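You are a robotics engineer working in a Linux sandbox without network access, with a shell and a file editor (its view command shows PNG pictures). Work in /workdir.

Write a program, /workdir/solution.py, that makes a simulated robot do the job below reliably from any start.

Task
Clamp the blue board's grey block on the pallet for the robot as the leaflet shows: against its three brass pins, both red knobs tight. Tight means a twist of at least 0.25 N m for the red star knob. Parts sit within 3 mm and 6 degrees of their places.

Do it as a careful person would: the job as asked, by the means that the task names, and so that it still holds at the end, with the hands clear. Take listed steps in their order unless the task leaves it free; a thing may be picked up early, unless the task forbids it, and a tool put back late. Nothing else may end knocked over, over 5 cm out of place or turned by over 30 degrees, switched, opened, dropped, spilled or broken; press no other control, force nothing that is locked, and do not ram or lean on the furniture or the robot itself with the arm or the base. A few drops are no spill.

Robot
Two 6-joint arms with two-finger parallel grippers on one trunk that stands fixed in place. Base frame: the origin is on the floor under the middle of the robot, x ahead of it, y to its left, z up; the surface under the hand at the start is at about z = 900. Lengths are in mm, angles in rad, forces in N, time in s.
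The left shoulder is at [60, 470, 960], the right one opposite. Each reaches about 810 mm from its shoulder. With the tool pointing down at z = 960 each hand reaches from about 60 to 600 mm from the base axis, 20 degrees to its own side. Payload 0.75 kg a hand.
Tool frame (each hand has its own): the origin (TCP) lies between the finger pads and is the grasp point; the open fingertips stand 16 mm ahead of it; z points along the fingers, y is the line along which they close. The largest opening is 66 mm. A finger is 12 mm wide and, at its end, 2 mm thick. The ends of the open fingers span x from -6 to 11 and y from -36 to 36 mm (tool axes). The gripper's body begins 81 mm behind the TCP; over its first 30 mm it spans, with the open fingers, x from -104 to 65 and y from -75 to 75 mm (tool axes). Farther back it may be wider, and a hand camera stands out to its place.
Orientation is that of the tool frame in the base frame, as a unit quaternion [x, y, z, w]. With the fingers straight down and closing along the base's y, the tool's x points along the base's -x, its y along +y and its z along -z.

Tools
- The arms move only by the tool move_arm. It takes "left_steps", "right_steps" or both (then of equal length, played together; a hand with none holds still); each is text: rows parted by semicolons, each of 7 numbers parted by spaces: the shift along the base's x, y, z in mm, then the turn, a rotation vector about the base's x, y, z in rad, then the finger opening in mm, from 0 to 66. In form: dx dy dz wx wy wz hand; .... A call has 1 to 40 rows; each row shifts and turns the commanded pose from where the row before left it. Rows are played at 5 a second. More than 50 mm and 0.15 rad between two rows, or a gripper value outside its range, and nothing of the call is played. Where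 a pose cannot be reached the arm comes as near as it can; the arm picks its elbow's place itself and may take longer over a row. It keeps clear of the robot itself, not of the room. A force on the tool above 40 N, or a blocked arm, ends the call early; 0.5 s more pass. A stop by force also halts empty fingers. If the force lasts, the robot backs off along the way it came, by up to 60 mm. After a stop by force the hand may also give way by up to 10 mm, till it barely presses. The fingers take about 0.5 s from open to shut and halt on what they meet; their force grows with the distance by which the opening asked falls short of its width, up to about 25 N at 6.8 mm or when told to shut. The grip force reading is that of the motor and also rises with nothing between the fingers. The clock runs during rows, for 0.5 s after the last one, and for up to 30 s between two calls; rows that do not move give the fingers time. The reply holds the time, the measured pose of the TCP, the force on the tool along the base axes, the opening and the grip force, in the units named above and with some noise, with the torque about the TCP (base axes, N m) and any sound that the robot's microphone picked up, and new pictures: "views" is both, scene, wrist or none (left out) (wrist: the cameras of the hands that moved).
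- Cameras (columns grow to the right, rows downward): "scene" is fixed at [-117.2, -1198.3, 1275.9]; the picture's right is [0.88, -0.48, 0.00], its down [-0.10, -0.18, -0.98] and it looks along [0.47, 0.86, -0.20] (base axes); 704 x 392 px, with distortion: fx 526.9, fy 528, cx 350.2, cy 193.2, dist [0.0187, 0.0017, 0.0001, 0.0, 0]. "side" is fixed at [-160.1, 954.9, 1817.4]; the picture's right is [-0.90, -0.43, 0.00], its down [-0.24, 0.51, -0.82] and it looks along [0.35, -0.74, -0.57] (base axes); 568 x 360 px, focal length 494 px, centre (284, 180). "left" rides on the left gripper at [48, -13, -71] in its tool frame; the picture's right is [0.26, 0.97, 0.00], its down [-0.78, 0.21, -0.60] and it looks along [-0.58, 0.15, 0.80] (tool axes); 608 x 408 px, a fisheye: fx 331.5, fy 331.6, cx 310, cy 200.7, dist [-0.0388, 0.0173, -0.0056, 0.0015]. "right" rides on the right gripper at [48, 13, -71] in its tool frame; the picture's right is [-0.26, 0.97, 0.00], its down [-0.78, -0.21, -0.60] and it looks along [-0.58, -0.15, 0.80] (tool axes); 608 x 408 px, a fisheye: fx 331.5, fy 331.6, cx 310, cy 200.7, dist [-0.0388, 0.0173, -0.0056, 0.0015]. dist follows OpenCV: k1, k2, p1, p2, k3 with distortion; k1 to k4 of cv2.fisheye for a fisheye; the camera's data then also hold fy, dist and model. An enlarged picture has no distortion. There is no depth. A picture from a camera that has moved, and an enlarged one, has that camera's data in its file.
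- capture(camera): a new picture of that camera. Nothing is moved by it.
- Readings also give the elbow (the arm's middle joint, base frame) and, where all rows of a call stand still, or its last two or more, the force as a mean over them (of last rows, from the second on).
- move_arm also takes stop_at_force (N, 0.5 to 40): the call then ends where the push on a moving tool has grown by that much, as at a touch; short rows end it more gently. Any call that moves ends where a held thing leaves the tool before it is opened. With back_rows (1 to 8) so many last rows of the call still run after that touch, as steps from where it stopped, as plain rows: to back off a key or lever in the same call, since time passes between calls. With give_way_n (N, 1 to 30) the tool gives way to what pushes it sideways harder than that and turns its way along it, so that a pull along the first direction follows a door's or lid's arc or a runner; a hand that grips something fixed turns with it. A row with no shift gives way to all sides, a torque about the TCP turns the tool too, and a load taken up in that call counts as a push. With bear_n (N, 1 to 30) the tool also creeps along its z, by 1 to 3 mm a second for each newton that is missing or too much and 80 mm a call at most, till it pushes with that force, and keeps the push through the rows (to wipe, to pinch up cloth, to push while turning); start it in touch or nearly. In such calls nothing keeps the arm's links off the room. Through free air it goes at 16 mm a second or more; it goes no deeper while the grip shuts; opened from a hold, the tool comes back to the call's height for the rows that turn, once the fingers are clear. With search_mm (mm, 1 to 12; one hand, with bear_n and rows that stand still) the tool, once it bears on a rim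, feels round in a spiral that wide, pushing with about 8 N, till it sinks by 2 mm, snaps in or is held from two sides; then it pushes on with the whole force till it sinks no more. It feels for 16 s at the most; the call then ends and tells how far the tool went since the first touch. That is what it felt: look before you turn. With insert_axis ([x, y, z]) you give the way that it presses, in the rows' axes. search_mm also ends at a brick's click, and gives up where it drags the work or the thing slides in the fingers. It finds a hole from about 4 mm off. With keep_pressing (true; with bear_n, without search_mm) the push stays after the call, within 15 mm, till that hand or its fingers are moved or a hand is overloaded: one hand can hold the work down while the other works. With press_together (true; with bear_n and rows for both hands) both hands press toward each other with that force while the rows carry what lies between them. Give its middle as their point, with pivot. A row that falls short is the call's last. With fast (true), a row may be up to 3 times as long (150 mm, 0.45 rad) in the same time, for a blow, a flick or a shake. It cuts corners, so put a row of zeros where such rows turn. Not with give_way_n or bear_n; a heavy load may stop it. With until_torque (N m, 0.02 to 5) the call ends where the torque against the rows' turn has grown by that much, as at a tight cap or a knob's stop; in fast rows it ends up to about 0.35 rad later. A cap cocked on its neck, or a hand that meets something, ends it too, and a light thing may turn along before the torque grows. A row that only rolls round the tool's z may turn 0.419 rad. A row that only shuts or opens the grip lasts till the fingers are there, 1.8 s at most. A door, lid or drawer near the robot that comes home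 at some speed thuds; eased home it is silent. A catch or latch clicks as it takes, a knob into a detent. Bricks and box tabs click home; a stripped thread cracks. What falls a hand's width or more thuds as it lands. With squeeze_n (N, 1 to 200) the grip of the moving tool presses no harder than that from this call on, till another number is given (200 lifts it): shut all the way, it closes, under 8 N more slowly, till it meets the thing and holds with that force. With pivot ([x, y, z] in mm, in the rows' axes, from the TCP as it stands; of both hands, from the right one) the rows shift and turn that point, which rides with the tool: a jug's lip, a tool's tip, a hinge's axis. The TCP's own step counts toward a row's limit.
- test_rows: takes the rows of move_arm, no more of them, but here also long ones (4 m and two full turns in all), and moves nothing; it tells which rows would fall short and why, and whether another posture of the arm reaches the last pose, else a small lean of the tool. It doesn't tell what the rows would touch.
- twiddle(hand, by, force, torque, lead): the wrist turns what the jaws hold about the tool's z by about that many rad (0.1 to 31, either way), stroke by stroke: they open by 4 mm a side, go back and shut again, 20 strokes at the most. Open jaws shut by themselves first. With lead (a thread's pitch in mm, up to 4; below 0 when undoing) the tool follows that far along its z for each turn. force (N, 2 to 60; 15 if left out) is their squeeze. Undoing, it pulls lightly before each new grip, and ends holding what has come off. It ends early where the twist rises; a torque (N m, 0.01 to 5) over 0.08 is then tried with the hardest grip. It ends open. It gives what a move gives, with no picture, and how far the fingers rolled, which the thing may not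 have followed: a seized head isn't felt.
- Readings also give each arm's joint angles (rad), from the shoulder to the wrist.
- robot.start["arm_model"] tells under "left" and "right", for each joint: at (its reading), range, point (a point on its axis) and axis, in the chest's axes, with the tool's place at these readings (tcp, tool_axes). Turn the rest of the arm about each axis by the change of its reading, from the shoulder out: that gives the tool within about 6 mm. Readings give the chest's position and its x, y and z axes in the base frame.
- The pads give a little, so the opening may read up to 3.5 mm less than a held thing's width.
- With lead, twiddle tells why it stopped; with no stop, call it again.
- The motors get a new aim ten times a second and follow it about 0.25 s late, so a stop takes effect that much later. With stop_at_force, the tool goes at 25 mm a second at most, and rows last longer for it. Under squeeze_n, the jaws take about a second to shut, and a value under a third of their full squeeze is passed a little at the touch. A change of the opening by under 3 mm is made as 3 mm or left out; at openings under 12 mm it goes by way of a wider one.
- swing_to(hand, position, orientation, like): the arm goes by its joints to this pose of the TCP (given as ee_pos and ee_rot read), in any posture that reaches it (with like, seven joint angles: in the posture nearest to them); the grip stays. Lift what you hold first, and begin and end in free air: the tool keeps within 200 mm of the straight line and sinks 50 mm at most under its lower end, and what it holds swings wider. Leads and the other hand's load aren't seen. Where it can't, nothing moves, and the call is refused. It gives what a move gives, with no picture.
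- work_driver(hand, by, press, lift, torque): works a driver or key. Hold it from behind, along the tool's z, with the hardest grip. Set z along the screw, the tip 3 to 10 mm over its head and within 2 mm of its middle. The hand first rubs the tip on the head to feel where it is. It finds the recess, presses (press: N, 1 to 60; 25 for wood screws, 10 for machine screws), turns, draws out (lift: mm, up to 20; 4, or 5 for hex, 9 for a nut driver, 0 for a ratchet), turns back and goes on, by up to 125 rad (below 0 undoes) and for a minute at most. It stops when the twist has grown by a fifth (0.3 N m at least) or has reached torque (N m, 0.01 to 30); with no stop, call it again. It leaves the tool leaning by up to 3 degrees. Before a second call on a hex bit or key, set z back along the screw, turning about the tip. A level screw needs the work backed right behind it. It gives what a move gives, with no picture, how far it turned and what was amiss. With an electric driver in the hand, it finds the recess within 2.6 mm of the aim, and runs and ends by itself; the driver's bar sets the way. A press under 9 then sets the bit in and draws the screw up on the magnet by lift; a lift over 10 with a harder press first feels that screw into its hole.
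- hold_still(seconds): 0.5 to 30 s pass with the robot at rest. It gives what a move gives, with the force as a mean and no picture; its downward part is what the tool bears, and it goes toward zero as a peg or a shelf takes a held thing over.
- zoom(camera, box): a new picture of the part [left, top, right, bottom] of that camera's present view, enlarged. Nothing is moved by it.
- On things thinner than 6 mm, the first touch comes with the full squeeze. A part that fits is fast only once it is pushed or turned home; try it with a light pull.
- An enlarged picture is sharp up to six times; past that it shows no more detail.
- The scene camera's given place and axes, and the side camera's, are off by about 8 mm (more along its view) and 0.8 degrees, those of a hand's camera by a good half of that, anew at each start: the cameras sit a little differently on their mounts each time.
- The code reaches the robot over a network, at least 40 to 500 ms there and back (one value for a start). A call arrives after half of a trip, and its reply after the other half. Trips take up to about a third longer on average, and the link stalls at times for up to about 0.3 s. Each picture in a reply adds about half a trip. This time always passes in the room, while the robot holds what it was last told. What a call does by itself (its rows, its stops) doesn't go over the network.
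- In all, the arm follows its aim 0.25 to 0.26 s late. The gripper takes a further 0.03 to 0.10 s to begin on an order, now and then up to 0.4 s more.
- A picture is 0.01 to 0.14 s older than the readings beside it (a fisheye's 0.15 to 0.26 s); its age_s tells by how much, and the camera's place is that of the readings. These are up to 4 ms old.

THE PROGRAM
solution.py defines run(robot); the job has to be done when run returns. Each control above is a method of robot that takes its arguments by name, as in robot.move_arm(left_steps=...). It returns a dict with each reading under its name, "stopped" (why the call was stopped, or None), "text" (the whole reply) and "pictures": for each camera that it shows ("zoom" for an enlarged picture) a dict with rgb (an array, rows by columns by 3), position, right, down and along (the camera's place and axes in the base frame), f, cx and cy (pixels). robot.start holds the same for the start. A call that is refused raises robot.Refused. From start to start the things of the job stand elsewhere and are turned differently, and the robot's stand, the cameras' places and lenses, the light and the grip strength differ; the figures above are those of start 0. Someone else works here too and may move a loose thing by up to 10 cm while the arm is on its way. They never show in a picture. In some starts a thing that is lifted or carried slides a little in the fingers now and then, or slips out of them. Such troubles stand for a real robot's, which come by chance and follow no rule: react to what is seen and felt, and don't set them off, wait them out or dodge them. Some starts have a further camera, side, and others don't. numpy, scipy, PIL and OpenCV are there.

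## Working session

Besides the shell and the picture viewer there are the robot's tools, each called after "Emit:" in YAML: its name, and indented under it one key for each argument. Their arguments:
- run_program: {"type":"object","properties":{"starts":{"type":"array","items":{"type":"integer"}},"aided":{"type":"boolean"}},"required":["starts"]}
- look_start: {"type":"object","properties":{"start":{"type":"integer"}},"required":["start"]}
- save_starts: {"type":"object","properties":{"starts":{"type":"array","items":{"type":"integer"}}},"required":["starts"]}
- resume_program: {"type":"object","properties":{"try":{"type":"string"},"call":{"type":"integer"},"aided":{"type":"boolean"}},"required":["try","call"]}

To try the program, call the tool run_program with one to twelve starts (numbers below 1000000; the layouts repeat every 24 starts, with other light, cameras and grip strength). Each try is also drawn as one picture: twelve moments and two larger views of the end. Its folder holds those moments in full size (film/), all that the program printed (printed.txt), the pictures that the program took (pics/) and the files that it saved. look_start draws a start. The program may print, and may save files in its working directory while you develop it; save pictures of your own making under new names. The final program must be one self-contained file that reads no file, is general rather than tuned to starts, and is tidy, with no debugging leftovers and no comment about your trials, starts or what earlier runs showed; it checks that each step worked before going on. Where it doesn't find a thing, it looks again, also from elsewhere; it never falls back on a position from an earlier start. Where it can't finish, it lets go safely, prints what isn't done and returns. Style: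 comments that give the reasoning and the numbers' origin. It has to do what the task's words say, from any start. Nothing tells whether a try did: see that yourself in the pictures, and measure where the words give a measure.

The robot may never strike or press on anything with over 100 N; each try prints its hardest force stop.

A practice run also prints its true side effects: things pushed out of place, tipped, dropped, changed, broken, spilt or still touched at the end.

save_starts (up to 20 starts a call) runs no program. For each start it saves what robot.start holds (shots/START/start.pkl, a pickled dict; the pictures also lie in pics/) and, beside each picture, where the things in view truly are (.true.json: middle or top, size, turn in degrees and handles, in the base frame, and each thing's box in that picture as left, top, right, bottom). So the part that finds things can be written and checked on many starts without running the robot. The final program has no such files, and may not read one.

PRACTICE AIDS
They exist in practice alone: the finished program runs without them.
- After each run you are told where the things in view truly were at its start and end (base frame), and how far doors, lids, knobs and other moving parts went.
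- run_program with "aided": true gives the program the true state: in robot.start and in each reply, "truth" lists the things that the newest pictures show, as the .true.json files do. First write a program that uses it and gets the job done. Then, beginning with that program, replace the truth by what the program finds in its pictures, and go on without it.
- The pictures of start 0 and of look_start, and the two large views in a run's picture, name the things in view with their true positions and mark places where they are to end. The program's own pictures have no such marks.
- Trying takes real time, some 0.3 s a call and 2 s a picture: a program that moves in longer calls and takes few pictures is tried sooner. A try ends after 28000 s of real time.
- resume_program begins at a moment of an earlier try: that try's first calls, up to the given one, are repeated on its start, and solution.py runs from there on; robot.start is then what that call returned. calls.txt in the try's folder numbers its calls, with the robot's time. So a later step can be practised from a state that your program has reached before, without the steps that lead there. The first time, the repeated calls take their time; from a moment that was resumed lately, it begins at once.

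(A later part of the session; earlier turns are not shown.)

```bash
cd /workdir && cat src/40_arm.py src/10_geometry.py
```

```text
# ---------------------------------------------------------------- the arms

SHOULDER = np.eye(6)[1]


class Arm:
    """One arm: its kinematics, its moves and its camera."""

    STICK = 0.012  # half the shoulder's dead band: about 7 mm at the hand
    LAG = np.array([0, -8, -10, 0, -3, 0]) / 1000  # aim less reading, on average, with an empty hand
    STRAY, SAG = 20, 22  # how far aside and how far below its way a travelling hand may get
    STIFFNESS = 1000 * np.array([80, 230, 240, 11, 56, 10])  # N mm per rad: a push against the lag

    def __init__(self, robot, name, calibration):
        self.robot, self.name, self.calibration = robot, name, calibration
        self.side = 1 if name == "left" else -1
        start = robot.start
        model = start["arm_model"][name]
        shoulder, elbow, wrist = np.array(model["point"])[[1, 3, 5]]
        self.upper, self.fore = norm(elbow - shoulder), norm(wrist - elbow)
        self.hand_length = norm(np.array(model["tcp"]) - wrist)
        self.chest = shift(*start["chest position"])
        self.shoulder = apply(self.chest, shoulder)
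        # Angles here are those of the straight lines from joint to joint, though the upper arm is
        # cranked. Of the seven joints that the robot lists, the third is fixed.
        crank = np.arctan2(60, 300)
        self.range = np.delete(model["range"], 2, 0) + [0.04, -0.04]
        self.range[1:3] += [[crank], [-crank]]
        # Plans keep to narrower limits: the upper arm stays off the robot's back, a straight
        # elbow or wrist is singular, and the forearm is kept from rolling over.
        self.limits = self.range + [0.06, -0.06]
        self.limits[1:5, 0], self.limits[3, 1] = (-0.6, 0.45, -1.9, 0.18), 1.9
        self.lens = start["pictures"][name]
        self.note(start)
        axes = np.array([self.lens[k] for k in ("right", "down", "along")]).T
        self.mount = inv(self.read) @ pose(rot(rotvec(axes)), self.lens["position"])
        self.aim, self.opening, self.lead = self.posture, 66, 0.0
        self.rests = 0  # over how many rests in free air the aim has been averaged
        self.load = None  # the part in the hand
        # Which directions (tangents, in steps of 0.05) are off the picture or behind a finger.
        tangents = np.moveaxis(np.mgrid[-20:21, -20:21], 0, -1).reshape(-1, 2) / 20
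        far = apply(self.mount, 300 * np.c_[tangents, np.ones(len(tangents))])
        self.blind = (hand_shape(66, True).hides(self.mount[:3, 3], far, 4)
                      | (np.abs(tangents) > [0.67, 0.57]).any(1)).reshape(41, 41)

    def note(self, reply):
        def value(key):
            return np.array(reply[f"{self.name}_{key}"], float)

        TRACE["now"] = reply["t"]  #DBG
        self.read = pose(Rotation.from_quat(value("ee_rot")).as_matrix(), value("ee_pos"))
        self.force, self.torque = value("force"), value("ft_torque")
        self.width = float(np.clip(value("gripper_width"), 0, 66))
        self.stopped = reply["stopped"]
        self.reply = reply  #DBG

    def forward(self, q):
        """The tool pose as it is read, for joint angles (or a stack of them)."""
        q = np.moveaxis(q, -1, 0)
        return (shift(*self.shoulder) @ turn(EZ, q[0]) @ turn(EY, q[1]) @ shift(z=self.upper)
                @ turn(EY, q[2]) @ shift(z=self.fore) @ turn(EZ, q[3]) @ turn(EY, q[4])
                @ turn(EZ, q[5]) @ shift(z=self.hand_length))

    def joints(self, T, least_bend=0.43):
        """Elbow-up joint angles for read poses.

        Out of reach, the elbow stays bent: a straight one may snap through, and then no move brings it back.
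        """
        wrist = T[..., :3, 3] - self.hand_length * T[..., :3, 2] - self.shoulder
        bend = np.arccos(np.clip(((wrist ** 2).sum(-1) - self.upper ** 2 - self.fore ** 2)
                                 / (2 * self.upper * self.fore), -1, np.cos(least_bend)))
        lean = (np.arctan2(norm(wrist[..., :2], axis=-1), wrist[..., 2])
                - np.arctan2(self.fore * np.sin(bend), self.upper + self.fore * np.cos(bend)))
        W = turn(EY, -lean - bend) @ turn(EZ, -yaw_of(wrist)) @ T
        return np.stack([yaw_of(wrist), lean, bend, np.arctan2(W[..., 1, 2], W[..., 0, 2]),
                         np.arccos(np.clip(W[..., 2, 2], -1, 1)),
                         np.arctan2(W[..., 2, 1], -W[..., 2, 0])], -1)

    def slack(self, q):
        """How far the joints are from their limits."""
        return np.minimum(q - self.limits[:, 0], self.limits[:, 1] - q).min(-1)

    def tool_at(self, q, state=None):
        """Where the tool truly is, in the pallet's frame, when the joints read q."""
        base, offsets, _ = self.calibration.errors(self, state)
        return base @ self.forward(q + offsets)

    def solve(self, T):
        """The joint readings at which the tool truly is at T."""
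        base, offsets, _ = self.calibration.errors(self)
        return self.joints(inv(base) @ T) - offsets

    @property
    def posture(self):
        return self.joints(self.read, 0.1)

    @property
    def tool(self):
        return self.tool_at(self.posture)

    @property
    def foot(self):
        return apply(self.calibration.errors(self)[0], self.shoulder)

    @property
    def push(self):
        """The upward force on the tool. Friction shows mostly along the arm; that share is left out."""
        line = apply(self.read, -self.hand_length * EZ) - self.shoulder
        return self.force[2] - line[2] * (self.force[:2] @ line[:2]) / (line[:2] @ line[:2])

    @property
    def lag(self):
        """How far the joints hang behind their aims, friction's share aside."""
        lag = self.aim - self.posture
        lag[1] = max(lag[1] - self.lead, -0.08)  # beyond that, its motor has no more to give
        return lag

    def moment(self, q, weight):
        """Gravity's moment at the shoulder in N m. Its motor lifts up to 12 and holds over 13."""
        elbow = self.upper * np.sin(q[..., 1])
        wrist = elbow + self.fore * np.sin(q[..., 1] + q[..., 2])
        tool = norm(self.forward(q)[..., :2, 3] - self.shoulder[:2], axis=-1)
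        return (8 * elbow + 9.6 * wrist + (4.2 + weight) * tool) / 1000

    def rates(self, frame):
        """For each joint, the twist that it gives to a frame that rides with the hand."""
        here = self.tool @ frame
        return np.array([gap(here, T @ frame) for T in self.tool_at(self.posture + 1e-4 * np.eye(6))]) / 1e-4

    def camera(self, q, state=None):
        return self.tool_at(q, state) @ self.calibration.errors(self, state)[2]

    def raised(self, q, height):
        """Postures that much higher: straight up while the arm reaches, then by the shoulder."""
        T = self.forward(q)
        wrist = T[..., :3, 3] - self.hand_length * T[..., :3, 2] - self.shoulder
        out = norm(wrist[..., :2], axis=-1)
        ceiling = np.sqrt(np.maximum((0.972 * (self.upper + self.fore)) ** 2 - out ** 2, 0))
        straight = np.clip(ceiling - wrist[..., 2], 0, height)
        q = self.joints(shift(z=straight) @ T)
        q[..., 1] -= (height - straight) / out
        return q

    def carried(self):
        return [(self.load.kind, self.tool @ self.load.held)] if self.load else []

    def outline(self, opening):
        """Points on the hand, as it is and at that opening, and on its load, in the tool frame."""
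        points = hand_points(round(self.width), max(round(self.width), opening))
        if self.load:
            points = np.vstack([points, apply(self.load.held, self.load.kind.points)])
        return points

    def drive(self, aims, rest=0, **options):
        """Aim the joints at these angles, one set a row, and rest for some rows; tell whether all were played."""
        poses, steps = self.forward(np.vstack([self.aim, *aims])), []
        for twist in map(gap, poses, poses[1:]):
            parts = int(max(norm(twist[:3]) / 49, norm(twist[3:]) / 0.149)) + 1  # a row's limits
            steps += [twist / parts] * parts
        rows = [" ".join(f"{value:.5f}" for value in (*step, self.opening))
                for step in [*steps, *np.zeros((rest, 6))]]
        for first in range(0, len(rows), 40):
            text = ";".join(rows[first:first + 40])
            self.note(self.robot.move_arm(**{f"{self.name}_steps": text}, **options))
            if self.stopped or norm(gap(self.read, poses[-1])[:3]) > 50 and first + 40 >= len(rows):
                self.stopped = self.stopped or "it fell short"
                say("STOPPED", self.name, self.stopped, self.reply["text"][:400] * (len(self.stopped) < 20))  #DBG
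                break
        # After a stop, the robot aims at where it is.
        self.aim, self.rests = (self.posture, 0) if self.stopped else ([self.aim, *aims][-1], self.rests)
        keep("play", arm=self.name, path=aims, aim=self.aim, steps=steps, q=self.posture, force=self.force, torque=self.torque, width=self.width, load=self.load and self.load.kind.name, text=self.reply["text"] if "ound" in self.reply["text"] else "")  #DBG
        return not self.stopped

    def play(self, postures=(), rest=0, **options):
        """Go through postures, one a row, with the lag that the joints have now.

        Friction holds the shoulder until its aim is STICK ahead, so its aim leads by that much.
        """
        path, leads = np.vstack([self.posture, *postures]), [self.lead]
        for change in np.diff(path[:, 1]):
            moves = abs(change) > 1e-9
            leads.append(moves * np.clip(leads[-1] + 8 * change, -self.STICK, self.STICK))
        aims = np.clip(path + self.lag + np.outer(leads, SHOULDER), *self.range.T)
        played = self.drive(aims[1:], rest, **options)
        self.lead = played * np.clip(leads[-1] + (path[-1] - self.posture)[1], -self.STICK, self.STICK)
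        return played

    def bear(self, frame, force, lag):
        """Put a force on what a riding frame touches; lag is that of the joints in free air.

        The arm is 15 times stiffer lengthwise than crosswise, so a plain step into
        the work would also shove it sideways, and the pallet slides at about 10 N.
        """
        strain = self.rates(frame)[:, :3] @ force / self.STIFFNESS
        self.drive(np.linspace(self.aim, self.posture + lag + strain, 4)[1:], rest=1)
        self.lead = 0.0

    def follow(self, postures, pace=30, rest=0, **options):
        """Pass through postures at up to pace mm (or 0.004 rad for each mm) a row."""
        postures = np.vstack([self.posture, postures])
        poses = self.forward(postures)
        legs = np.array([*map(gap, poses, poses[1:])])
        legs = np.maximum(norm(legs[:, :3], axis=1), 250 * norm(legs[:, 3:], axis=1))
        way = np.r_[0, np.cumsum(legs + 1e-6)]
        # The first and the last row are half as long as the rest, to start and end gently.
        rows = np.ones(int(way[-1] / pace) + 2)
        rows[[0, -1]] = 0.5
        marks = np.cumsum(rows) * way[-1] / rows.sum()
        return self.play(np.array([np.interp(marks, way, q) for q in postures.T]).T, rest, **options)

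    def sweep(self, start, end, n=33):
        """Postures that take the wrist along a straight line while its joints turn evenly."""
        path = np.linspace(start, end, n)
        wrists = (self.forward(path[[0, -1]]) @ shift(z=-self.hand_length))[:, :3, 3]
        path[:, :3] = self.joints(pose(p=np.linspace(*wrists, n) + self.hand_length * EZ))[:, :3]
        return path

    def settle(self):
        """The robot does not tell its aim, but in free air its joints lag by about LAG: average over that."""
        if not self.load:
            excess = self.lag - self.LAG
            self.rests = 1 if np.abs(excess).max() > 0.08 else min(self.rests + 1, 8)
            self.aim = self.aim - excess / self.rests

    def travel(self, goal, opening, terrain):
        """Go up, over what stands in the way, and as far down to a posture as is safe at speed."""
        path, points = self.sweep(self.posture, goal), self.outline(opening)
        heights = np.zeros(len(path))
        for _ in range(30):
            lack = self.SAG - terrain.headroom(self.tool_at(self.raised(path, heights)), points, self.STRAY)[0]
            if lack.max() < 1:
                break
            heights += np.clip(lack, 0, 15)
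        else:
            raise Setback("no clear way for the hand")
        # No dips between two obstacles.
        level = self.forward(path)[:, 2, 3]
        crest = np.where(heights > 0, level + heights, 0)
        crest = np.minimum(np.maximum.accumulate(crest), np.maximum.accumulate(crest[::-1])[::-1])
        route = self.raised(path, np.maximum(heights, crest - level))
        self.rise(heights[0], 12)
        self.opening = opening
        self.settle()
        self.insist(self.follow(route, 22 if self.load else 32, rest=2))
        self.settle()

    def insist(self, played):
        if not played:
            raise Blocked(f"the {self.name} arm was stopped: {self.stopped}")

    def jog(self, frame, twists, tilt=2 * DEG):
        """Move a frame that rides with the hand by small twists, each counted from where it is now.

        The sticky shoulder sits out what the other joints can do at the price of that much tilt.
        """
        q, twists = self.posture, np.atleast_2d(twists)
        here, J = self.tool @ frame, self.rates(frame)
        J[1], weights = 0, np.array([1, 1, 1, 25, 25, 25])
        changes = (twists * weights) @ np.linalg.pinv(J * weights)
        if norm((changes @ J - twists)[-1, 3:]) > tilt:
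            changes = self.solve(nudge(here, twists) @ inv(frame)) - q
        self.insist(self.play(q + changes))

    def sink(self, T, frame, drop, gain=0.65, tilt=1.2 * DEG):
        """Lower a frame that rides with the hand toward T, steering it to the line above T."""
        now, q = self.tool @ frame, self.solve(T @ inv(frame))
        height = now[2, 3] - T[2, 3]
        here, there = (self.tool_at(self.raised(q, h)) @ frame for h in (height, height - drop))
        self.jog(frame, gain * gap(now, here) + gap(here, there), tilt)
        error = gap(T, self.tool @ frame)
        say("      sink", float(drop), error * [1, 1, 1, 57, 57, 57], self.push, self.force, self.lead * 1000)  #DBG
        return error

    def reach(self, T, frame=np.eye(4), sideways=1.0, vertical=2.0):
        """Bring a frame to T by the readings: over it first, then down."""
        error, free, lag = gap(T, self.tool @ frame), self.push, self.lag
        for _ in range(16):
            aside = norm(error[:2])
            if aside < sideways and abs(error[2]) < vertical and norm(error[3:]) < 2 * DEG:
                return
            wait = error[2] > 0 and aside > 2 + 0.06 * error[2]
            error = self.sink(T, frame, 0 if wait else np.clip(0.65 * error[2], -20, 22), tilt=0.6 * DEG)
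            if self.push > free + 10:
                self.bear(frame, np.zeros(3), lag)
                break
        if norm(error[:3]) > 2 * vertical:
            raise Blocked(f"the {self.name} hand met something on its way down")

    def fingers(self, opening):
        self.opening = opening
        self.play(rest=2)

    def rise(self, height, short=4):
        """Go straight up. A new load or a push takes up part of the way, so the readings decide."""
        start = self.posture
        for _ in range(4):
            done = self.read[2, 3] - self.forward(start)[2, 3]
            if done < height - short and self.push > -20:  # the block and friction pull with about 8 N
                steps = np.linspace(done, height, 7)[1:]
                self.insist(self.follow(self.raised(np.tile(start, (6, 1)), steps), 12, rest=1))
        return done

    def picture(self, centre=(0, 0), half=0.75):
        """An enlarged picture of a square of the view, given in tangents off the lens's axis."""
        corners = np.add(centre, half * np.array([[-1, -1], [1, -1], [-1, 1], [1, 1]]))
        if self.lens.get("model") == "fisheye":
            off = norm(corners, axis=1, keepdims=True) + 1e-9
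            corners = corners * np.arctan(off) / off
        u, v = (self.lens["f"] * corners + [self.lens["cx"], self.lens["cy"]]).T
        rows, columns = self.lens["rgb"].shape[:2]
        left, top = np.clip([u[::2].max(), v[:2].max()], 0, [columns - 60, rows - 60])
        right, bottom = np.clip([u[1::2].min(), v[2:].min()], [left + 60, top + 60], [columns, rows])
        window = [int(round(edge)) for edge in (left, top, right, bottom)]
        return self.robot.zoom(camera=self.name, box=window)["pictures"]["zoom"]


class Calibration:
    """A Kalman filter for where the board stands and for what the arms' readings get wrong.

    The state: the board's x, y and yaw; then for each arm its base (a twist), six
    joint offsets and the camera's seat on the hand (a twist).
    """

    def __init__(self):
        self.reset()

    def reset(self):
        self.state = np.zeros(39)
        # The task gives some mm and up to 6 degrees for the hand, 5 mm and half a degree
        # for its camera. Where the robot stands is unknown but common to both arms.
        arm = [6, 6, 6, 0.005, 0.005, 0.005, 0.015, 0.015, 0.015, 0.05, 0.05, 0.07,
               5, 5, 5, 0.008, 0.008, 0.008]
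        self.cov = np.diag(np.square([40, 40, 0.25] + arm + arm))
        for i, sigma in ((3, 300), (4, 300), (5, 15), (8, 0.3)):
            self.cov[np.ix_([i, i + 18], [i, i + 18])] += sigma ** 2
        self.state[[5, 23]] = BENCH - 900

    @staticmethod
    def span(arm):
        return np.arange(18) + (3 if arm.side > 0 else 21)

    def errors(self, arm, state=None):
        x = (self.state if state is None else state)[self.span(arm)]
        return nudge(arm.chest, x[:6]) @ inv(arm.chest), x[6:12], nudge(arm.mount, x[12:])

    def board(self, state=None):
        x = self.state if state is None else state
        return shift(x[0], x[1], BOARD_TOP) @ turn(EZ, x[2])

    def centred_on(self, T, arms):
        """The state if T were the origin."""
        state, board = self.state.copy(), inv(T) @ self.board()
        state[:3] = *board[:2, 3], yaw_of(board[:, 0])
        for arm in arms:
            state[self.span(arm)[:6]] = gap(arm.chest, inv(T) @ self.errors(arm)[0] @ arm.chest)
        return state

    def unsettle(self, fixture, arms, size):
        """The pallet and the board lie loose: allow for one having slid by about size mm."""
        for twist in size * np.diag([1, 1, 0, 0, 0, 0.007])[[0, 1, 5]]:
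            change = (self.centred_on(nudge(np.eye(4), twist), arms) - self.state
                      if fixture is PALLET else np.r_[twist[[0, 1, 5]], np.zeros(36)])
            self.cov = self.cov + np.outer(change, change)

    def loosen(self, arm, sigma):
        """Play and sag shift the joints a little with each change of posture or load."""
        joints = self.span(arm)[6:12]
        self.cov[joints, joints] += (sigma * np.array([1, 1, 1, 2, 2, 2])) ** 2

    def expect(self, relation):
        """For a pose that depends on the state: its value, Jacobian and covariance."""
        T = relation(self.state)
        J = np.array([gap(T, relation(self.state + d)) for d in 1e-4 * np.eye(39)]).T / 1e-4
        return T, J, J @ self.cov @ J.T

    def learn(self, relation, T, prior, posterior):
        """Take in that a fit found that pose to be T, narrowing its covariance as given."""
        expected, J, own = self.expect(relation)
        gain = self.cov @ J.T @ np.linalg.inv(prior)
        step = np.zeros(39)
        for _ in range(4):
            step = gain @ (gap(relation(self.state + step), T) + J @ step)
        self.state = self.state + step
        self.cov = self.cov - gain @ (prior - posterior) @ gain.T
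        # A large correction is itself in doubt.
        self.cov = (self.cov + self.cov.T) / 2 + np.diag((0.15 * step) ** 2)
from collections import namedtuple
from contextlib import suppress
from copy import copy
from functools import cached_property, lru_cache
from itertools import permutations

import cv2
import numpy as np
from scipy.spatial.transform import Rotation

# ---------------------------------------------------------------- geometry
# Lengths are in mm, angles in rad, poses are 4 x 4 matrices (or stacks of them).

DEG = np.pi / 180
EX, EY, EZ = np.eye(3)
norm = np.linalg.norm


class Setback(Exception):
    """A step did not work; the caller looks again and retries."""


class Blocked(Setback):
    """A hand did not get to where it was sent."""


def unit(v):
    return v / (norm(v, axis=-1, keepdims=True) + 1e-12)


def pose(R=np.eye(3), p=(0, 0, 0)):
    R, p = np.asarray(R, float), np.asarray(p, float)
    T = np.zeros(np.broadcast_shapes(R.shape[:-2], p.shape[:-1]) + (4, 4))
    T[..., :3, :3], T[..., :3, 3], T[..., 3, 3] = R, p, 1
    return T


def shift(x=0, y=0, z=0):
    return pose(p=np.stack(np.broadcast_arrays(x, y, z), -1))


def rot(vector):
    return Rotation.from_rotvec(vector).as_matrix()


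def rotvec(R):
    return Rotation.from_matrix(R).as_rotvec()


def turn(axis, angle):
    return pose(rot(np.multiply.outer(angle, axis)))


def inv(T):
    Rt = np.swapaxes(T[..., :3, :3], -1, -2)
    return pose(Rt, -(Rt @ T[..., :3, 3:])[..., 0])


def apply(T, points):
    """Points under one pose, or (n, 3) points under each pose of a stack."""
    p = T[:3, 3] if T.ndim == 2 else T[:, None, :3, 3]
    return np.asarray(points, float) @ np.swapaxes(T[..., :3, :3], -1, -2) + p


def nudge(T, twist):
    """T shifted by twist[:3] and turned about its own origin by twist[3:], in outer axes."""
    return pose(rot(twist[..., 3:]) @ T[:3, :3], T[:3, 3] + twist[..., :3])


def gap(A, B):
    """The twist for which nudge(A, twist) is B."""
    return np.r_[B[:3, 3] - A[:3, 3], rotvec(B[:3, :3] @ A[:3, :3].T)]


def spread(sigmas, R=np.eye(3)):
    """Covariance of a twist with these standard deviations along the axes R."""
    M = np.kron(np.eye(2), R) * np.asarray(sigmas, float)
    return M @ M.T


def yaw_of(v):
    return np.arctan2(v[..., 1], v[..., 0])


def wrap(angle):
    return (angle + np.pi) % (2 * np.pi) - np.pi
```

```bash
cd /workdir && cat src/20_shapes.py src/25_things.py src/30_vision.py src/35_terrain.py
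```

```text
# ---------------------------------------------------------------- shapes
# One description of each thing serves to find its edges in a picture, to tell
# what it hides and to keep the hand clear of it. An edge sample is a row of
# 12: place, tangent, outward direction and tint. The tint is the mix of R, G
# and B that is stronger inside the edge than outside; ANY takes any contrast.

ANY = np.zeros(3)
DARK = -np.ones(3) / 3
YELLOW = np.array([0.5, 0.5, -1])
BLUE = np.array([-1.0, 0, 1])
RED = np.array([1, -0.5, -0.5])


def line(a, b, outward, tint, step):
    a, b = np.asarray(a, float), np.asarray(b, float)
    n = max(1, int(norm(b - a) / step + 0.4))
    along = (np.arange(n)[:, None] + 0.5) / n
    return np.hstack([a + along * (b - a), np.tile(np.r_[unit(b - a), outward, tint], (n, 1))])


def loop(corners, tint, step=4):
    """Edge samples round a level outline that runs anticlockwise."""
    return np.vstack([line(a, b, unit(np.cross(b - a, EZ)), tint, step)
                      for a, b in zip(corners, np.roll(corners, -1, 0))])


def circle(r, z, x=0, y=0, n=24):
    """A polygon whose sides straddle the circle."""
    a = np.arange(n) * 2 * np.pi / n
    r = 2 * r / (1 + np.cos(np.pi / n))
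    return np.c_[x + r * np.cos(a), y + r * np.sin(a), np.full(n, z)]


def oblong(x0, x1, y0, y1, z):
    return np.array([[x0, y0, z], [x1, y0, z], [x1, y1, z], [x0, y1, z]], float)


class Solid:
    """A convex solid between a lower and an upper outline."""

    def __init__(self, low, high, tint=ANY, step=4):
        n = len(low)
        sides = unit(np.cross(np.roll(low, -1, 0) - low, high - low))
        self.corners = np.vstack([low, high])
        self.normals = np.vstack([sides, -EZ, EZ])
        self.offsets = np.r_[(sides * low).sum(1), -low[0, 2], high[0, 2]]
        samples, faces = [], []
        for i in range(n):
            j = (i + 1) % n
            for a, b, pair in ((low[i], low[j], [i, n]), (high[i], high[j], [i, n + 1]),
                               (low[j], high[j], [i, j])):
                samples.append(line(a, b, self.normals[pair].sum(0), tint, step))
                faces += [pair] * len(samples[-1])
        self.samples, self.faces = np.vstack(samples), np.array(faces)
        # The seams between the facets of a round thing show only as its outline.
        self.sharp = self.normals[self.faces].prod(1).sum(1) < 0.9

    def outline_above(self, z):
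        """The solid, showing no edges but its outline above z."""
        above = self.samples[:, 2] > z
        self.samples, self.faces, self.sharp = self.samples[above], self.faces[above], False
        return self

    def rims(self):
        """The solid, showing no edges but the level ones."""
        level = np.abs(self.samples[:, 5]) < 0.5
        self.samples, self.faces, self.sharp = self.samples[level], self.faces[level], self.sharp[level]
        return self

    def edges(self, eye):
        facing = (self.normals @ eye > self.offsets)[self.faces].sum(1)
        inner = self.samples[(facing == 2) & self.sharp]
        inner[:, 9:] = ANY
        return np.vstack([self.samples[facing == 1], inner])

    def hides(self, eye, points, grow):
        room = self.offsets + grow - self.normals @ eye
        rate = (points - eye) @ self.normals.T
        t = room / np.where(np.abs(rate) < 1e-9, 1e-9, rate)
        enter = np.where(rate < 0, t, 0).max(1, initial=0)
        return enter < np.where(rate >= 0, t, 1).min(1, initial=1)

    def skin(self):
        """Points on the faces, about 9 mm apart."""
        axes = [np.linspace(a, b, int((b - a) / 9) + 2)
                for a, b in zip(self.corners.min(0), self.corners.max(0))]
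        grid = np.stack(np.meshgrid(*axes), -1).reshape(-1, 3)
        return grid[np.abs(self.distance(grid) + 2) < 2.01]

    def distance(self, points):
        """Distance from the surface, negative inside; too small rather than too large."""
        return (points @ self.normals.T - self.offsets).max(-1)


def box(x0, x1, y0, y1, z0, z1, tint=ANY, step=4):
    return Solid(oblong(x0, x1, y0, y1, z0), oblong(x0, x1, y0, y1, z1), tint, step)


def rod(r, z0, z1, tint=ANY, x=0, y=0, step=2.5):
    return Solid(circle(r, z0, x, y), circle(r, z1, x, y), tint, step)


class Shape:
    """Solids, and marks (holes, paint) on their level faces.

    If other solids give the edges (drawn), slack tells how deep inside these may lie.
    """

    def __init__(self, name, solids, marks=(), drawn=None, slack=0.2):
        self.name, self.solids, self.marks, self.slack = name, solids, list(marks), slack
        self.drawn = solids if drawn is None else drawn
        self.corners = np.vstack([s.corners for s in solids])

    @cached_property
    def points(self):
        """Points all over the surface, closer together than a stud is thick."""
        points = np.vstack([self.corners] + [s.samples[:, :3] for s in self.solids]
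                           + [s.skin() for s in self.solids])
        return points[np.unique(np.round(points / 8), axis=0, return_index=True)[1]]

    def edges(self, eye):
        """The edge samples that an eye at this point of the shape's frame sees."""
        samples = np.vstack([s.edges(eye) for s in self.drawn] + self.marks)
        # An edge that points at the eye shrinks to a few pixels, so it keeps as few samples.
        across = norm(np.cross(unit(samples[:, :3] - eye), samples[:, 3:6]), axis=1)
        samples = samples[np.arange(len(samples)) * 0.618 % 1 < 1.5 * across]
        return samples[~self.hides(eye, samples[:, :3], -self.slack)]

    def hides(self, eye, points, grow):
        return np.any([s.hides(eye, points, grow) for s in self.solids], 0)

    def distance(self, points):
        return np.min([s.distance(points) for s in self.solids], 0)
# ---------------------------------------------------------------- the things
# The program works in the pallet's frame: origin in the middle of its top, x away
# from the robot, y to the left. Sizes are those of the kit, measured in close-ups.

BENCH, BOARD_TOP = -24.0, -4.2  # the pallet is 24 thick, the board 20
PIN_HOLES = [(25.4, 22), (25.4, -22), (0, 44.4)]  # the one between the others comes first
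PILLAR_HOLES = [(0, 102), (0, -102)]
STUDS = [(0, 66), (0, -66)]
STUD_TOP = 85.0
BOARD_HOLES = [(-60, 25), (-60, 75), (-60, 125), (60, 60), (60, 120)]

STUD_RODS = [rod(4.7, 0, STUD_TOP, DARK, x, y, 5) for x, y in STUDS]
PALLET = Shape(
    "pallet", [box(-65, 65, -125, 125, BENCH, 0)] + STUD_RODS, drawn=STUD_RODS,
    marks=[loop(oblong(-62, -48, -125, 125, 0), YELLOW, 6),
           loop(oblong(-65, 65, -125, 125, 0), ANY, 12)]
    + [loop(circle(6.05, 0, x, y, 16), DARK) for x, y in PIN_HOLES + PILLAR_HOLES]
    + [loop(circle(4.75, 0, x, y, 16), DARK) for x in (-36, 36) for y in (-110, 110)])
# The board's sides may lie in deep shade, so only its top is sure to be blue.
SLAB = box(-95, 95, -150, 150, -20, 0, ANY, 12)
BOARD = Shape(
    "board", [SLAB] + [box(-80, 18, y - 3, y + 3, 0, 7) for y in (-111, -65)], drawn=[SLAB], slack=0.8,
    marks=[loop(oblong(-95, 95, -150, 150, 0), BLUE, 6)]
    + [loop(circle(5.5, -0.55, x, y, 16), DARK) for x, y in BOARD_HOLES])


def lathe(tint, *profile):
    """The solids of a round thing, from pairs of radius and height, bottom up."""
    return [Solid(circle(*a), circle(*b), tint, 2.5)
            for a, b in zip(profile, profile[1:]) if b[1] > a[1]]


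def strap_outline(z):
    return np.c_[[-48, 26, 44, 44, 26, -48], [-13, -13, -7, 7, 13, 13], np.full(6, float(z))]


def star_outline(z):
    angles = (60 * np.arange(6)[:, None] + [-5.7, 5.7, 16.6, 43.4]).ravel() * DEG
    radii = np.tile([16.6, 16.6, 20, 20], 6)
    return np.c_[radii * np.cos(angles), radii * np.sin(angles), np.full(24, z)]


class Loose(Shape):
    """A thing that may lie anywhere, any way up.

    turns: how many turns about z leave it alike; flips: whether it is alike upside down.
    colour: a tint, and the least share of it that the thing shows in any light.
    """

    def __init__(self, name, solids, turns, flips, colour=(ANY, 0), **more):
        super().__init__(name, solids, **more)
        self.colour, self.round, self.foot = colour, turns > 6, -self.corners[:, 2].min()
        self.twins = turn(EZ, 2 * np.pi * np.arange(turns) / turns)
        if flips:
            self.twins = np.vstack([self.twins, self.twins @ turn(EX, np.pi)])


def grasp(width, holds, frame=np.eye(4), leans=np.arange(-180, 180, 7.5)):
    """Grips that close along a frame's y on that width, as rows of pose, width and cost.

    holds: x, z and cost of the places to grip. The fingertips, 16 mm ahead of the TCP
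    and 2.5 mm aside, should reach well past them.
    """
    return [(frame @ shift(x, 0, z) @ turn(EY, np.pi + lean * DEG) @ shift(-2.5, 0, past - 16),
             width, cost + shallow)
            for x, z, cost in holds for past, shallow in ((9, 0), (4.5, 0.6)) for lean in leans]


class Kind(Loose):
    """A kind of part, which stands upright in its own frame.

    weight: in N. goals: its places on the pallet. entry: how far it sinks there after the
    first touch. sides: the ways in which it may be laid down on a flat surface.
    """

    def __init__(self, name, solids, weight, grips, goals, entry, sides, **more):
        super().__init__(name, solids, **more)
        self.weight, self.goals, self.entry, self.sides = weight, goals, entry, sides
        self.grips, self.widths, self.grip_costs = (np.array(column) for column in zip(*grips))


UPRIGHT, TOPPLED, FROM_ABOVE = np.eye(4), turn(EY, np.pi / 2), np.arange(-75, 76, 7.5)
PIN = Kind(
    "pin", lathe(ANY, (3.9, -26), (4.85, -25), (4.85, -12), (8, -12), (8, 10.5), (6.9, 12)),
    weight=0.5, turns=24, flips=False, colour=(YELLOW, 0.07), sides=[TOPPLED],
    grips=grasp(16, [(0, 4, 0)], leans=np.arange(-105, 106, 7.5))
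    + grasp(16, [(0, -4, 0.5)], leans=np.arange(105, 256, 15))
    + sum((grasp(38, [(0, 0, 2)], shift(z=-7) @ turn(EX, way * np.pi / 2), [0]) for way in (1, -1)), []),
    goals=[shift(x, y, 12) for x, y in PIN_HOLES], entry=14)
BLOCK = Kind(
    "block", [box(-36, 36, -17, 17, -32, 32)],
    weight=4.2, turns=2, flips=True, sides=[UPRIGHT, TOPPLED],
    grips=grasp(34, [(0, 12, 0), (0, 22, 0.3), (12, 22, 1), (-12, 22, 1)], leans=FROM_ABOVE)
    + grasp(34, [(12, 8, 1)], leans=np.arange(15, 106, 7.5))
    + grasp(34, [(-12, 8, 1)], leans=-np.arange(15, 106, 7.5))
    + grasp(64, [(15, 4, 3)], turn(EX, np.pi / 2), np.arange(0, 76, 7.5))
    + grasp(64, [(-15, 4, 3)], turn(EX, np.pi / 2), -np.arange(0, 76, 7.5)),
    goals=[shift(0.4, 0.4, 32) @ turn(EZ, np.pi / 2)], entry=0)
PILLAR = Kind(
    "pillar", lathe(ANY, (3.9, -43), (4.85, -42), (4.85, -32), (11, -32),
                    (11, 32), (4.85, 32), (4.85, 42), (3.9, 43)),
    weight=2, turns=24, flips=True, sides=[TOPPLED],
    grips=grasp(22, [(0, 18, 0), (0, 5, 0.2)], leans=np.arange(-90, 91, 7.5)),
    goals=[shift(x, y, 32) for x, y in PILLAR_HOLES], entry=11)
STRAP = Kind(
    "strap", [Solid(strap_outline(-6), strap_outline(6), ANY, 3)],
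    marks=[loop(circle(6.55, z, x, 0, 16), ANY) for x in (0, -36) for z in (-6, 6)],
    weight=2, turns=1, flips=True, colour=(DARK, -0.76), sides=[UPRIGHT],
    grips=grasp(26, [(-3, 1, 0), (-3, 4, 0.2), (-18, 2, 0.5), (12, 2, 0.5), (20, 2, 1.5)], leans=FROM_ABOVE)
    + grasp(26, [(3, 1, 0.2), (3, 4, 0.4), (18, 2, 0.7), (-12, 2, 0.7)], turn(EZ, np.pi), FROM_ABOVE),
    goals=[shift(x, y, 70) @ turn(EZ, -np.sign(y) * np.pi / 2) for x, y in STUDS], entry=21)
KNOB = Kind(
    "knob", [rod(20, -8, 8), rod(10.5, -22, -8)],
    drawn=[Solid(star_outline(-8), star_outline(8), RED, 3).rims(), rod(10.5, -22, -8)], slack=3.8,
    weight=0.3, turns=6, flips=False, colour=(RED, 0.3), sides=[UPRIGHT, TOPPLED],
    grips=grasp(39, [(0, 1, 0)]) + grasp(39, [(0, 0, 1)], turn(EZ, np.pi / 6), np.arange(-180, 180, 15)),
    goals=[shift(x, y, 98) for x, y in STUDS], entry=9)
KINDS = [PIN, BLOCK, PILLAR, STRAP, KNOB]  # in the leaflet's order

# Things that are only kept clear of: the wrench's red grip, the swarf tin, and the room
# behind the pallet, where the leaflet leans back.
HANDLE = Loose("handle", [rod(10.7, -55, 55, RED)], 24, True, (RED, 0.3))
TIN = Loose("tin", [Solid(circle(41, -25), circle(45, 25), step=6)], 24, True)
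BEHIND = Shape("behind", [Solid(oblong(108, 390, -260, 200, BENCH), oblong(215, 390, -260, 200, 250),
                                step=200)])
# Until the parts are found, the hands stay higher than any of them stands.
UNSEEN = Shape("unseen", [box(-500, 800, -900, 900, BENCH, 100, step=900)])


def hand_shape(opening, sight=False):
    """The gripper in the tool frame; for sight, only what its own camera sees."""
    def section(side, x0, x1, inner, outer, z):
        return oblong(x0, x1, *sorted(side * (opening / 2 + y) for y in (inner, outer)), z)

    solids = []
    for side in (1, -1):
        solids += [Solid(section(side, -21.9, 19.1, 5.5, 26.6, -40),
                         section(side, -2.25, 7.75, 0.05, 1.7, 16.1), DARK, 2.5),
                   Solid(section(side, -29, 28, 7, 28, -78), section(side, -29, 28, 5.5, 28, -40))]
    if sight:
        return Shape("fingers", solids, drawn=[tip.outline_above(-24) for tip in solids[::2]])
    # The fingers' rail, the camera, the housing opposite it, and the motor with the wrist.
    return Shape("hand", solids + [box(*size, step=10) for size in (
        (-44, 32, -78, 78, -107, -76), (28, 68, -30, 30, -98, -66),
        (-120, -40, -26, 26, -140, -91), (-47, 34, -40, 40, -235, -100))])


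@lru_cache(None)
def hand_points(*openings):
    """Points on the gripper at each of those openings, without those that lie inside it."""
    hands = map(hand_shape, openings)
    return np.unique(np.vstack([hand.points[hand.distance(hand.points) > -4.1] for hand in hands]), axis=0)
# ---------------------------------------------------------------- fitting shapes to pictures

class View:
    """An enlarged (so undistorted) picture, its camera's pose and what blocks its sight."""

    def __init__(self, picture, T):
        self.rgb, self.T = picture["rgb"], T
        self.f, self.centre = picture["f"], np.array([picture["cx"], picture["cy"]])
        self.image = cv2.GaussianBlur(self.rgb.astype(np.float32), (0, 0), 0.9)
        self.size = np.array(self.rgb.shape[1::-1])
        self.hand = []
        self.picture = picture  #DBG

    def from_camera(self, others=()):
        """The same view in its camera's frame, with the others blocking its sight too."""
        view = copy(self)
        view.T = np.eye(4)
        view.hand = [(shape, inv(self.T) @ T) for shape, T in [*self.hand, *others]]
        return view

    def pixels(self, points):
        v = (points - self.T[:3, 3]) @ self.T[:3, :3]
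        return self.centre + self.f * v[..., :2] / np.maximum(v[..., 2:], 1)

    def inside(self, pixels):
        return ((pixels > 3) & (pixels < self.size - 4)).all(-1)

    def on_level(self, pixels, z):
        """Where the rays through these pixels meet the level z."""
        rays = np.c_[(pixels - self.centre) / self.f, np.ones(len(pixels))] @ self.T[:3, :3].T
        return self.T[:3, 3] + rays * (z - self.T[2, 3]) / np.minimum(rays[:, 2:], -0.01)

    def patches(self, tint, least, z):
        """Patches of a tint as oblongs on the level z: pose (x lengthwise), length and width."""
        mask = (self.image @ tint > least * (self.image.mean(2) + 30)).astype(np.uint8)
        mask = cv2.morphologyEx(mask, cv2.MORPH_CLOSE, np.ones((3, 3)))
        outlines = cv2.findContours(mask, cv2.RETR_EXTERNAL, cv2.CHAIN_APPROX_SIMPLE)[0]
        for outline in sorted(outlines, key=cv2.contourArea, reverse=True)[:6]:
            corners = self.on_level(outline[:, 0], z)[:, :2].astype(np.float32)
            middle, sides, angle = cv2.minAreaRect(corners)
            angle += 90 * (sides[0] < sides[1])
            yield shift(*middle, z) @ turn(EZ, angle % 180 * DEG), max(sides), min(sides)

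    def open(self, points):
        """A quick test of many points: which are in the picture and not behind a finger."""
        tangents = (self.pixels(points) - self.centre) / self.f
        return ~self.arm.blind[tuple(np.clip(np.round(20 * tangents) + 20, 0, 40).astype(int).T)]

    def share(self, points, tint):
        """How strong a tint is at those points, against their brightness."""
        u, v = np.clip(self.pixels(points), 0, self.size - 1).astype(int).T
        return self.image[v, u] @ tint / (self.image[v, u].mean(1) + 30)

    def clear(self, points, others=()):
        """Which points are in the picture, behind neither the hand nor the others."""
        free = self.inside(self.pixels(points))
        for shape, T in [*self.hand, *others]:
            back = inv(T)
            free &= ~shape.hides(apply(back, self.T[:3, 3]), apply(back, points), 0.6)
        return free

    def edges(self, shape, T, others=()):
        samples = shape.edges(apply(inv(T), self.T[:3, 3]))
        points = apply(T, samples[:, :3])
        # Drawn 2 mm toward the camera, so that a thing isn't hidden by what it stands on.
        return samples[self.clear(points + 2 * unit(self.T[:3, 3] - points), others)]

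    def project(self, samples, T):
        """Pixels and outward normals of edge samples, and how a twist of T moves them outward."""
        points = apply(T, samples[:, :3])
        rays = points - self.T[:3, 3]
        planes = np.cross(rays, samples[:, 3:6] @ T[:3, :3].T)
        planes *= np.where((planes * (samples[:, 6:9] @ T[:3, :3].T)).sum(1) < 0, -1, 1)[:, None]
        planes /= norm(planes @ self.T[:3, :2], axis=1, keepdims=True) + 1e-9
        rate = planes * self.f / (rays @ self.T[:3, 2])[:, None]
        return (self.pixels(points), planes @ self.T[:3, :2],
                np.hstack([rate, np.cross(points - T[:3, 3], rate)]))

    def colours(self, pixels):
        p = pixels.astype(np.float32)
        return cv2.remap(self.image, p[..., 0], p[..., 1], cv2.INTER_LINEAR,
                         borderMode=cv2.BORDER_REPLICATE)

    def match(self, pixels, normals, tints, reach):
        """How far out along each normal the likeliest edge lies, and its weight (0 to 1)."""
        k = np.arange(-int(reach.max()) - 2, int(reach.max()) + 3)
        track = pixels[:, None] + normals[:, None] * k[:, None]
        aside = normals[:, None, ::-1] * [1.5, -1.5]
        left, right = self.colours(track + aside), self.colours(track - aside)
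        profile = (left + right + self.colours(track)) / 3
        fall = profile[:, :-2] - profile[:, 2:]
        # Square roots, so that a step in the dark counts for more than the same in the bright.
        gain = np.sqrt(150 / (profile[:, 1:-1].mean(2) + 40))
        step = gain * np.where(tints.any(1)[:, None], (fall * tints[:, None]).sum(2),
                               norm(fall, axis=2) / 1.7)
        a, b, c, k = step[:, :-2], step[:, 1:-1], step[:, 2:], k[2:-2]
        # An edge that crosses the expected one at more than about 30 degrees is another's.
        aligned = norm((left - right)[:, 2:-2], axis=2) < 0.9 * norm(fall[:, 1:-1], axis=2)
        peak = (b >= a) & (b > c) & aligned & (np.abs(k) <= reach[:, None])
        merit = peak * np.sqrt(np.clip(b, 0, 60)) * np.exp(-0.8 * (k / reach[:, None]) ** 2)
        best = np.arange(len(pixels)), merit.argmax(1)
        a, b, c = a[best], b[best], c[best]
        offset = k[best[1]] + np.clip(0.5 * (a - c) / np.minimum(a - 2 * b + c, -1e-6), -0.5, 0.5)
        # Steps of up to 3 grey levels are grain.
        return offset, np.clip((b - 3) / 6, 0, 1) * (merit[best] > 0)


class Fit:
    """The pose near T that lays a shape's edges on the pictures' edges.

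    prior is the covariance of T. The results: T, its covariance cov, the number
    of edge samples in sight (seen) and the share of them that found an edge (support).
    """

    def __init__(self, shape, T, prior, views, others=(), reaches=(14, 9, 6, 4, 3), begin=None):
        start, stiffness = T, np.linalg.inv(prior)
        self.T = T if begin is None else begin
        self.cov, self.seen, self.support = prior, 0, 0.0
        for reach in reaches:
            found = []
            for view in views:
                samples = view.edges(shape, self.T, others)
                if reach > 25:  # From so far off, only coloured edges can be told from others.
                    samples = samples[np.ptp(samples[:, 9:], axis=1) > 0]
                if len(samples):
                    pixels, normals, J = view.project(samples, self.T)
                    doubt = np.sqrt(((J @ prior) * J).sum(1))
                    found.append((J, *view.match(pixels, normals, samples[:, 9:],
                                                 np.minimum(3 + 3 * doubt, reach))))
            if not found:
                self.seen, self.support = 0, 0.0
                continue
            J, offset, weight = (np.concatenate(column) for column in zip(*found))
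            moved, step = gap(start, self.T), np.zeros(6)
            for _ in range(4):
                w = weight / (1 + ((offset - J @ step) / (0.4 * reach)) ** 2) ** 2
                self.cov = np.linalg.inv(J.T @ (J * w[:, None]) + stiffness)
                step = self.cov @ (J.T @ (w * offset) - stiffness @ moved)
            self.T = nudge(self.T, step)
            self.seen = len(J)
            self.support = np.mean(weight * (np.abs(offset - J @ step) < 1.2))

    @property
    def merit(self):
        """The support, marked down where little of the shape is in sight."""
        return self.support * self.seen / (self.seen + 25)


def best_fit(shape, T, prior, views, others=(), tries=4, reaches=(14, 9, 6, 4, 3)):
    """The best of several fits, begun at poses drawn from the prior and then close round the best."""
    random, begin = np.random.default_rng(0), T
    for far, askew, reaches in (15, 0.3, reaches), (8, 0.015, reaches[-4:]):
        scatter = np.linalg.inv(np.linalg.inv(prior) + np.linalg.inv(spread([far] * 3 + [askew] * 3)))
        twists = random.normal(size=(tries, 6)) @ np.linalg.cholesky(scatter).T
        best = max((Fit(shape, T, prior, views, others, reaches, start)
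                    for start in [begin, *nudge(begin, twists[1:])]), key=lambda fit: fit.merit)
        begin = best.T
    return best


def nearby_fit(shape, T, prior, wider, views, others):
    """The fit within a prior or, if that is poor and the other clearly better, within a wider one."""
    fit = best_fit(shape, T, prior, views, others, 5, (24, 14, 9, 5, 3))
    other = best_fit(shape, T, wider, views, others, 25, (24, 14, 9, 5, 3)) if fit.merit < 0.5 else fit
    return other if other.merit > fit.merit + 0.08 else fit
# ---------------------------------------------------------------- keeping clear

class Terrain:
    """The height of what stands on the bench, on a 1 mm grid. The hands come from above."""

    LOW, SIZE = np.array([-500, -900]), np.array([1300, 1800])

    def __init__(self, things):
        self.maps = {0: np.full(self.SIZE, BENCH, np.float32)}
        for shape, T in things:
            for solid in shape.solids:
                self.add(solid, T)

    def add(self, solid, T):
        corners = self.cells(apply(T, solid.corners))
        window = tuple(slice(cells.min(), cells.max() + 1) for cells in corners)
        grid = np.moveaxis(np.mgrid[window], 0, -1) + self.LOW
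        normals = solid.normals @ T[:3, :3].T
        up = np.where(np.abs(normals[:, 2]) < 1e-6, 1e-6, normals[:, 2])
        bound = (solid.offsets + normals @ T[:3, 3] - grid @ normals[:, :2].T) / up
        top, bottom = bound[..., up > 0].min(-1), bound[..., up < 0].max(-1)
        heights = self.maps[0][window]
        heights[:] = np.maximum(heights, np.where(top >= bottom, top, BENCH))

    def cells(self, points):
        return tuple(np.clip(points[..., i] + (0.5 - self.LOW[i]), 0, self.SIZE[i] - 1).astype(int)
                     for i in (0, 1))

    def height(self, points, radius=0):
        """The greatest height within that radius of each point."""
        if radius not in self.maps:
            disc = cv2.getStructuringElement(cv2.MORPH_ELLIPSE, (2 * radius + 1,) * 2)
            self.maps[radius] = cv2.dilate(self.maps[0], disc)
        return self.maps[radius][self.cells(points)]

    def headroom(self, poses, points, *radii):
        """For each radius and pose: how far the points stay above all within that radius."""
        room = np.zeros((len(radii), len(poses)))
        for first in range(0, len(poses), 100):
            placed = apply(poses[first:first + 100], points)
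            for row, radius in zip(room, radii):
                row[first:first + 100] = (placed[..., 2] - self.height(placed, radius)).min(1)
        return room
```

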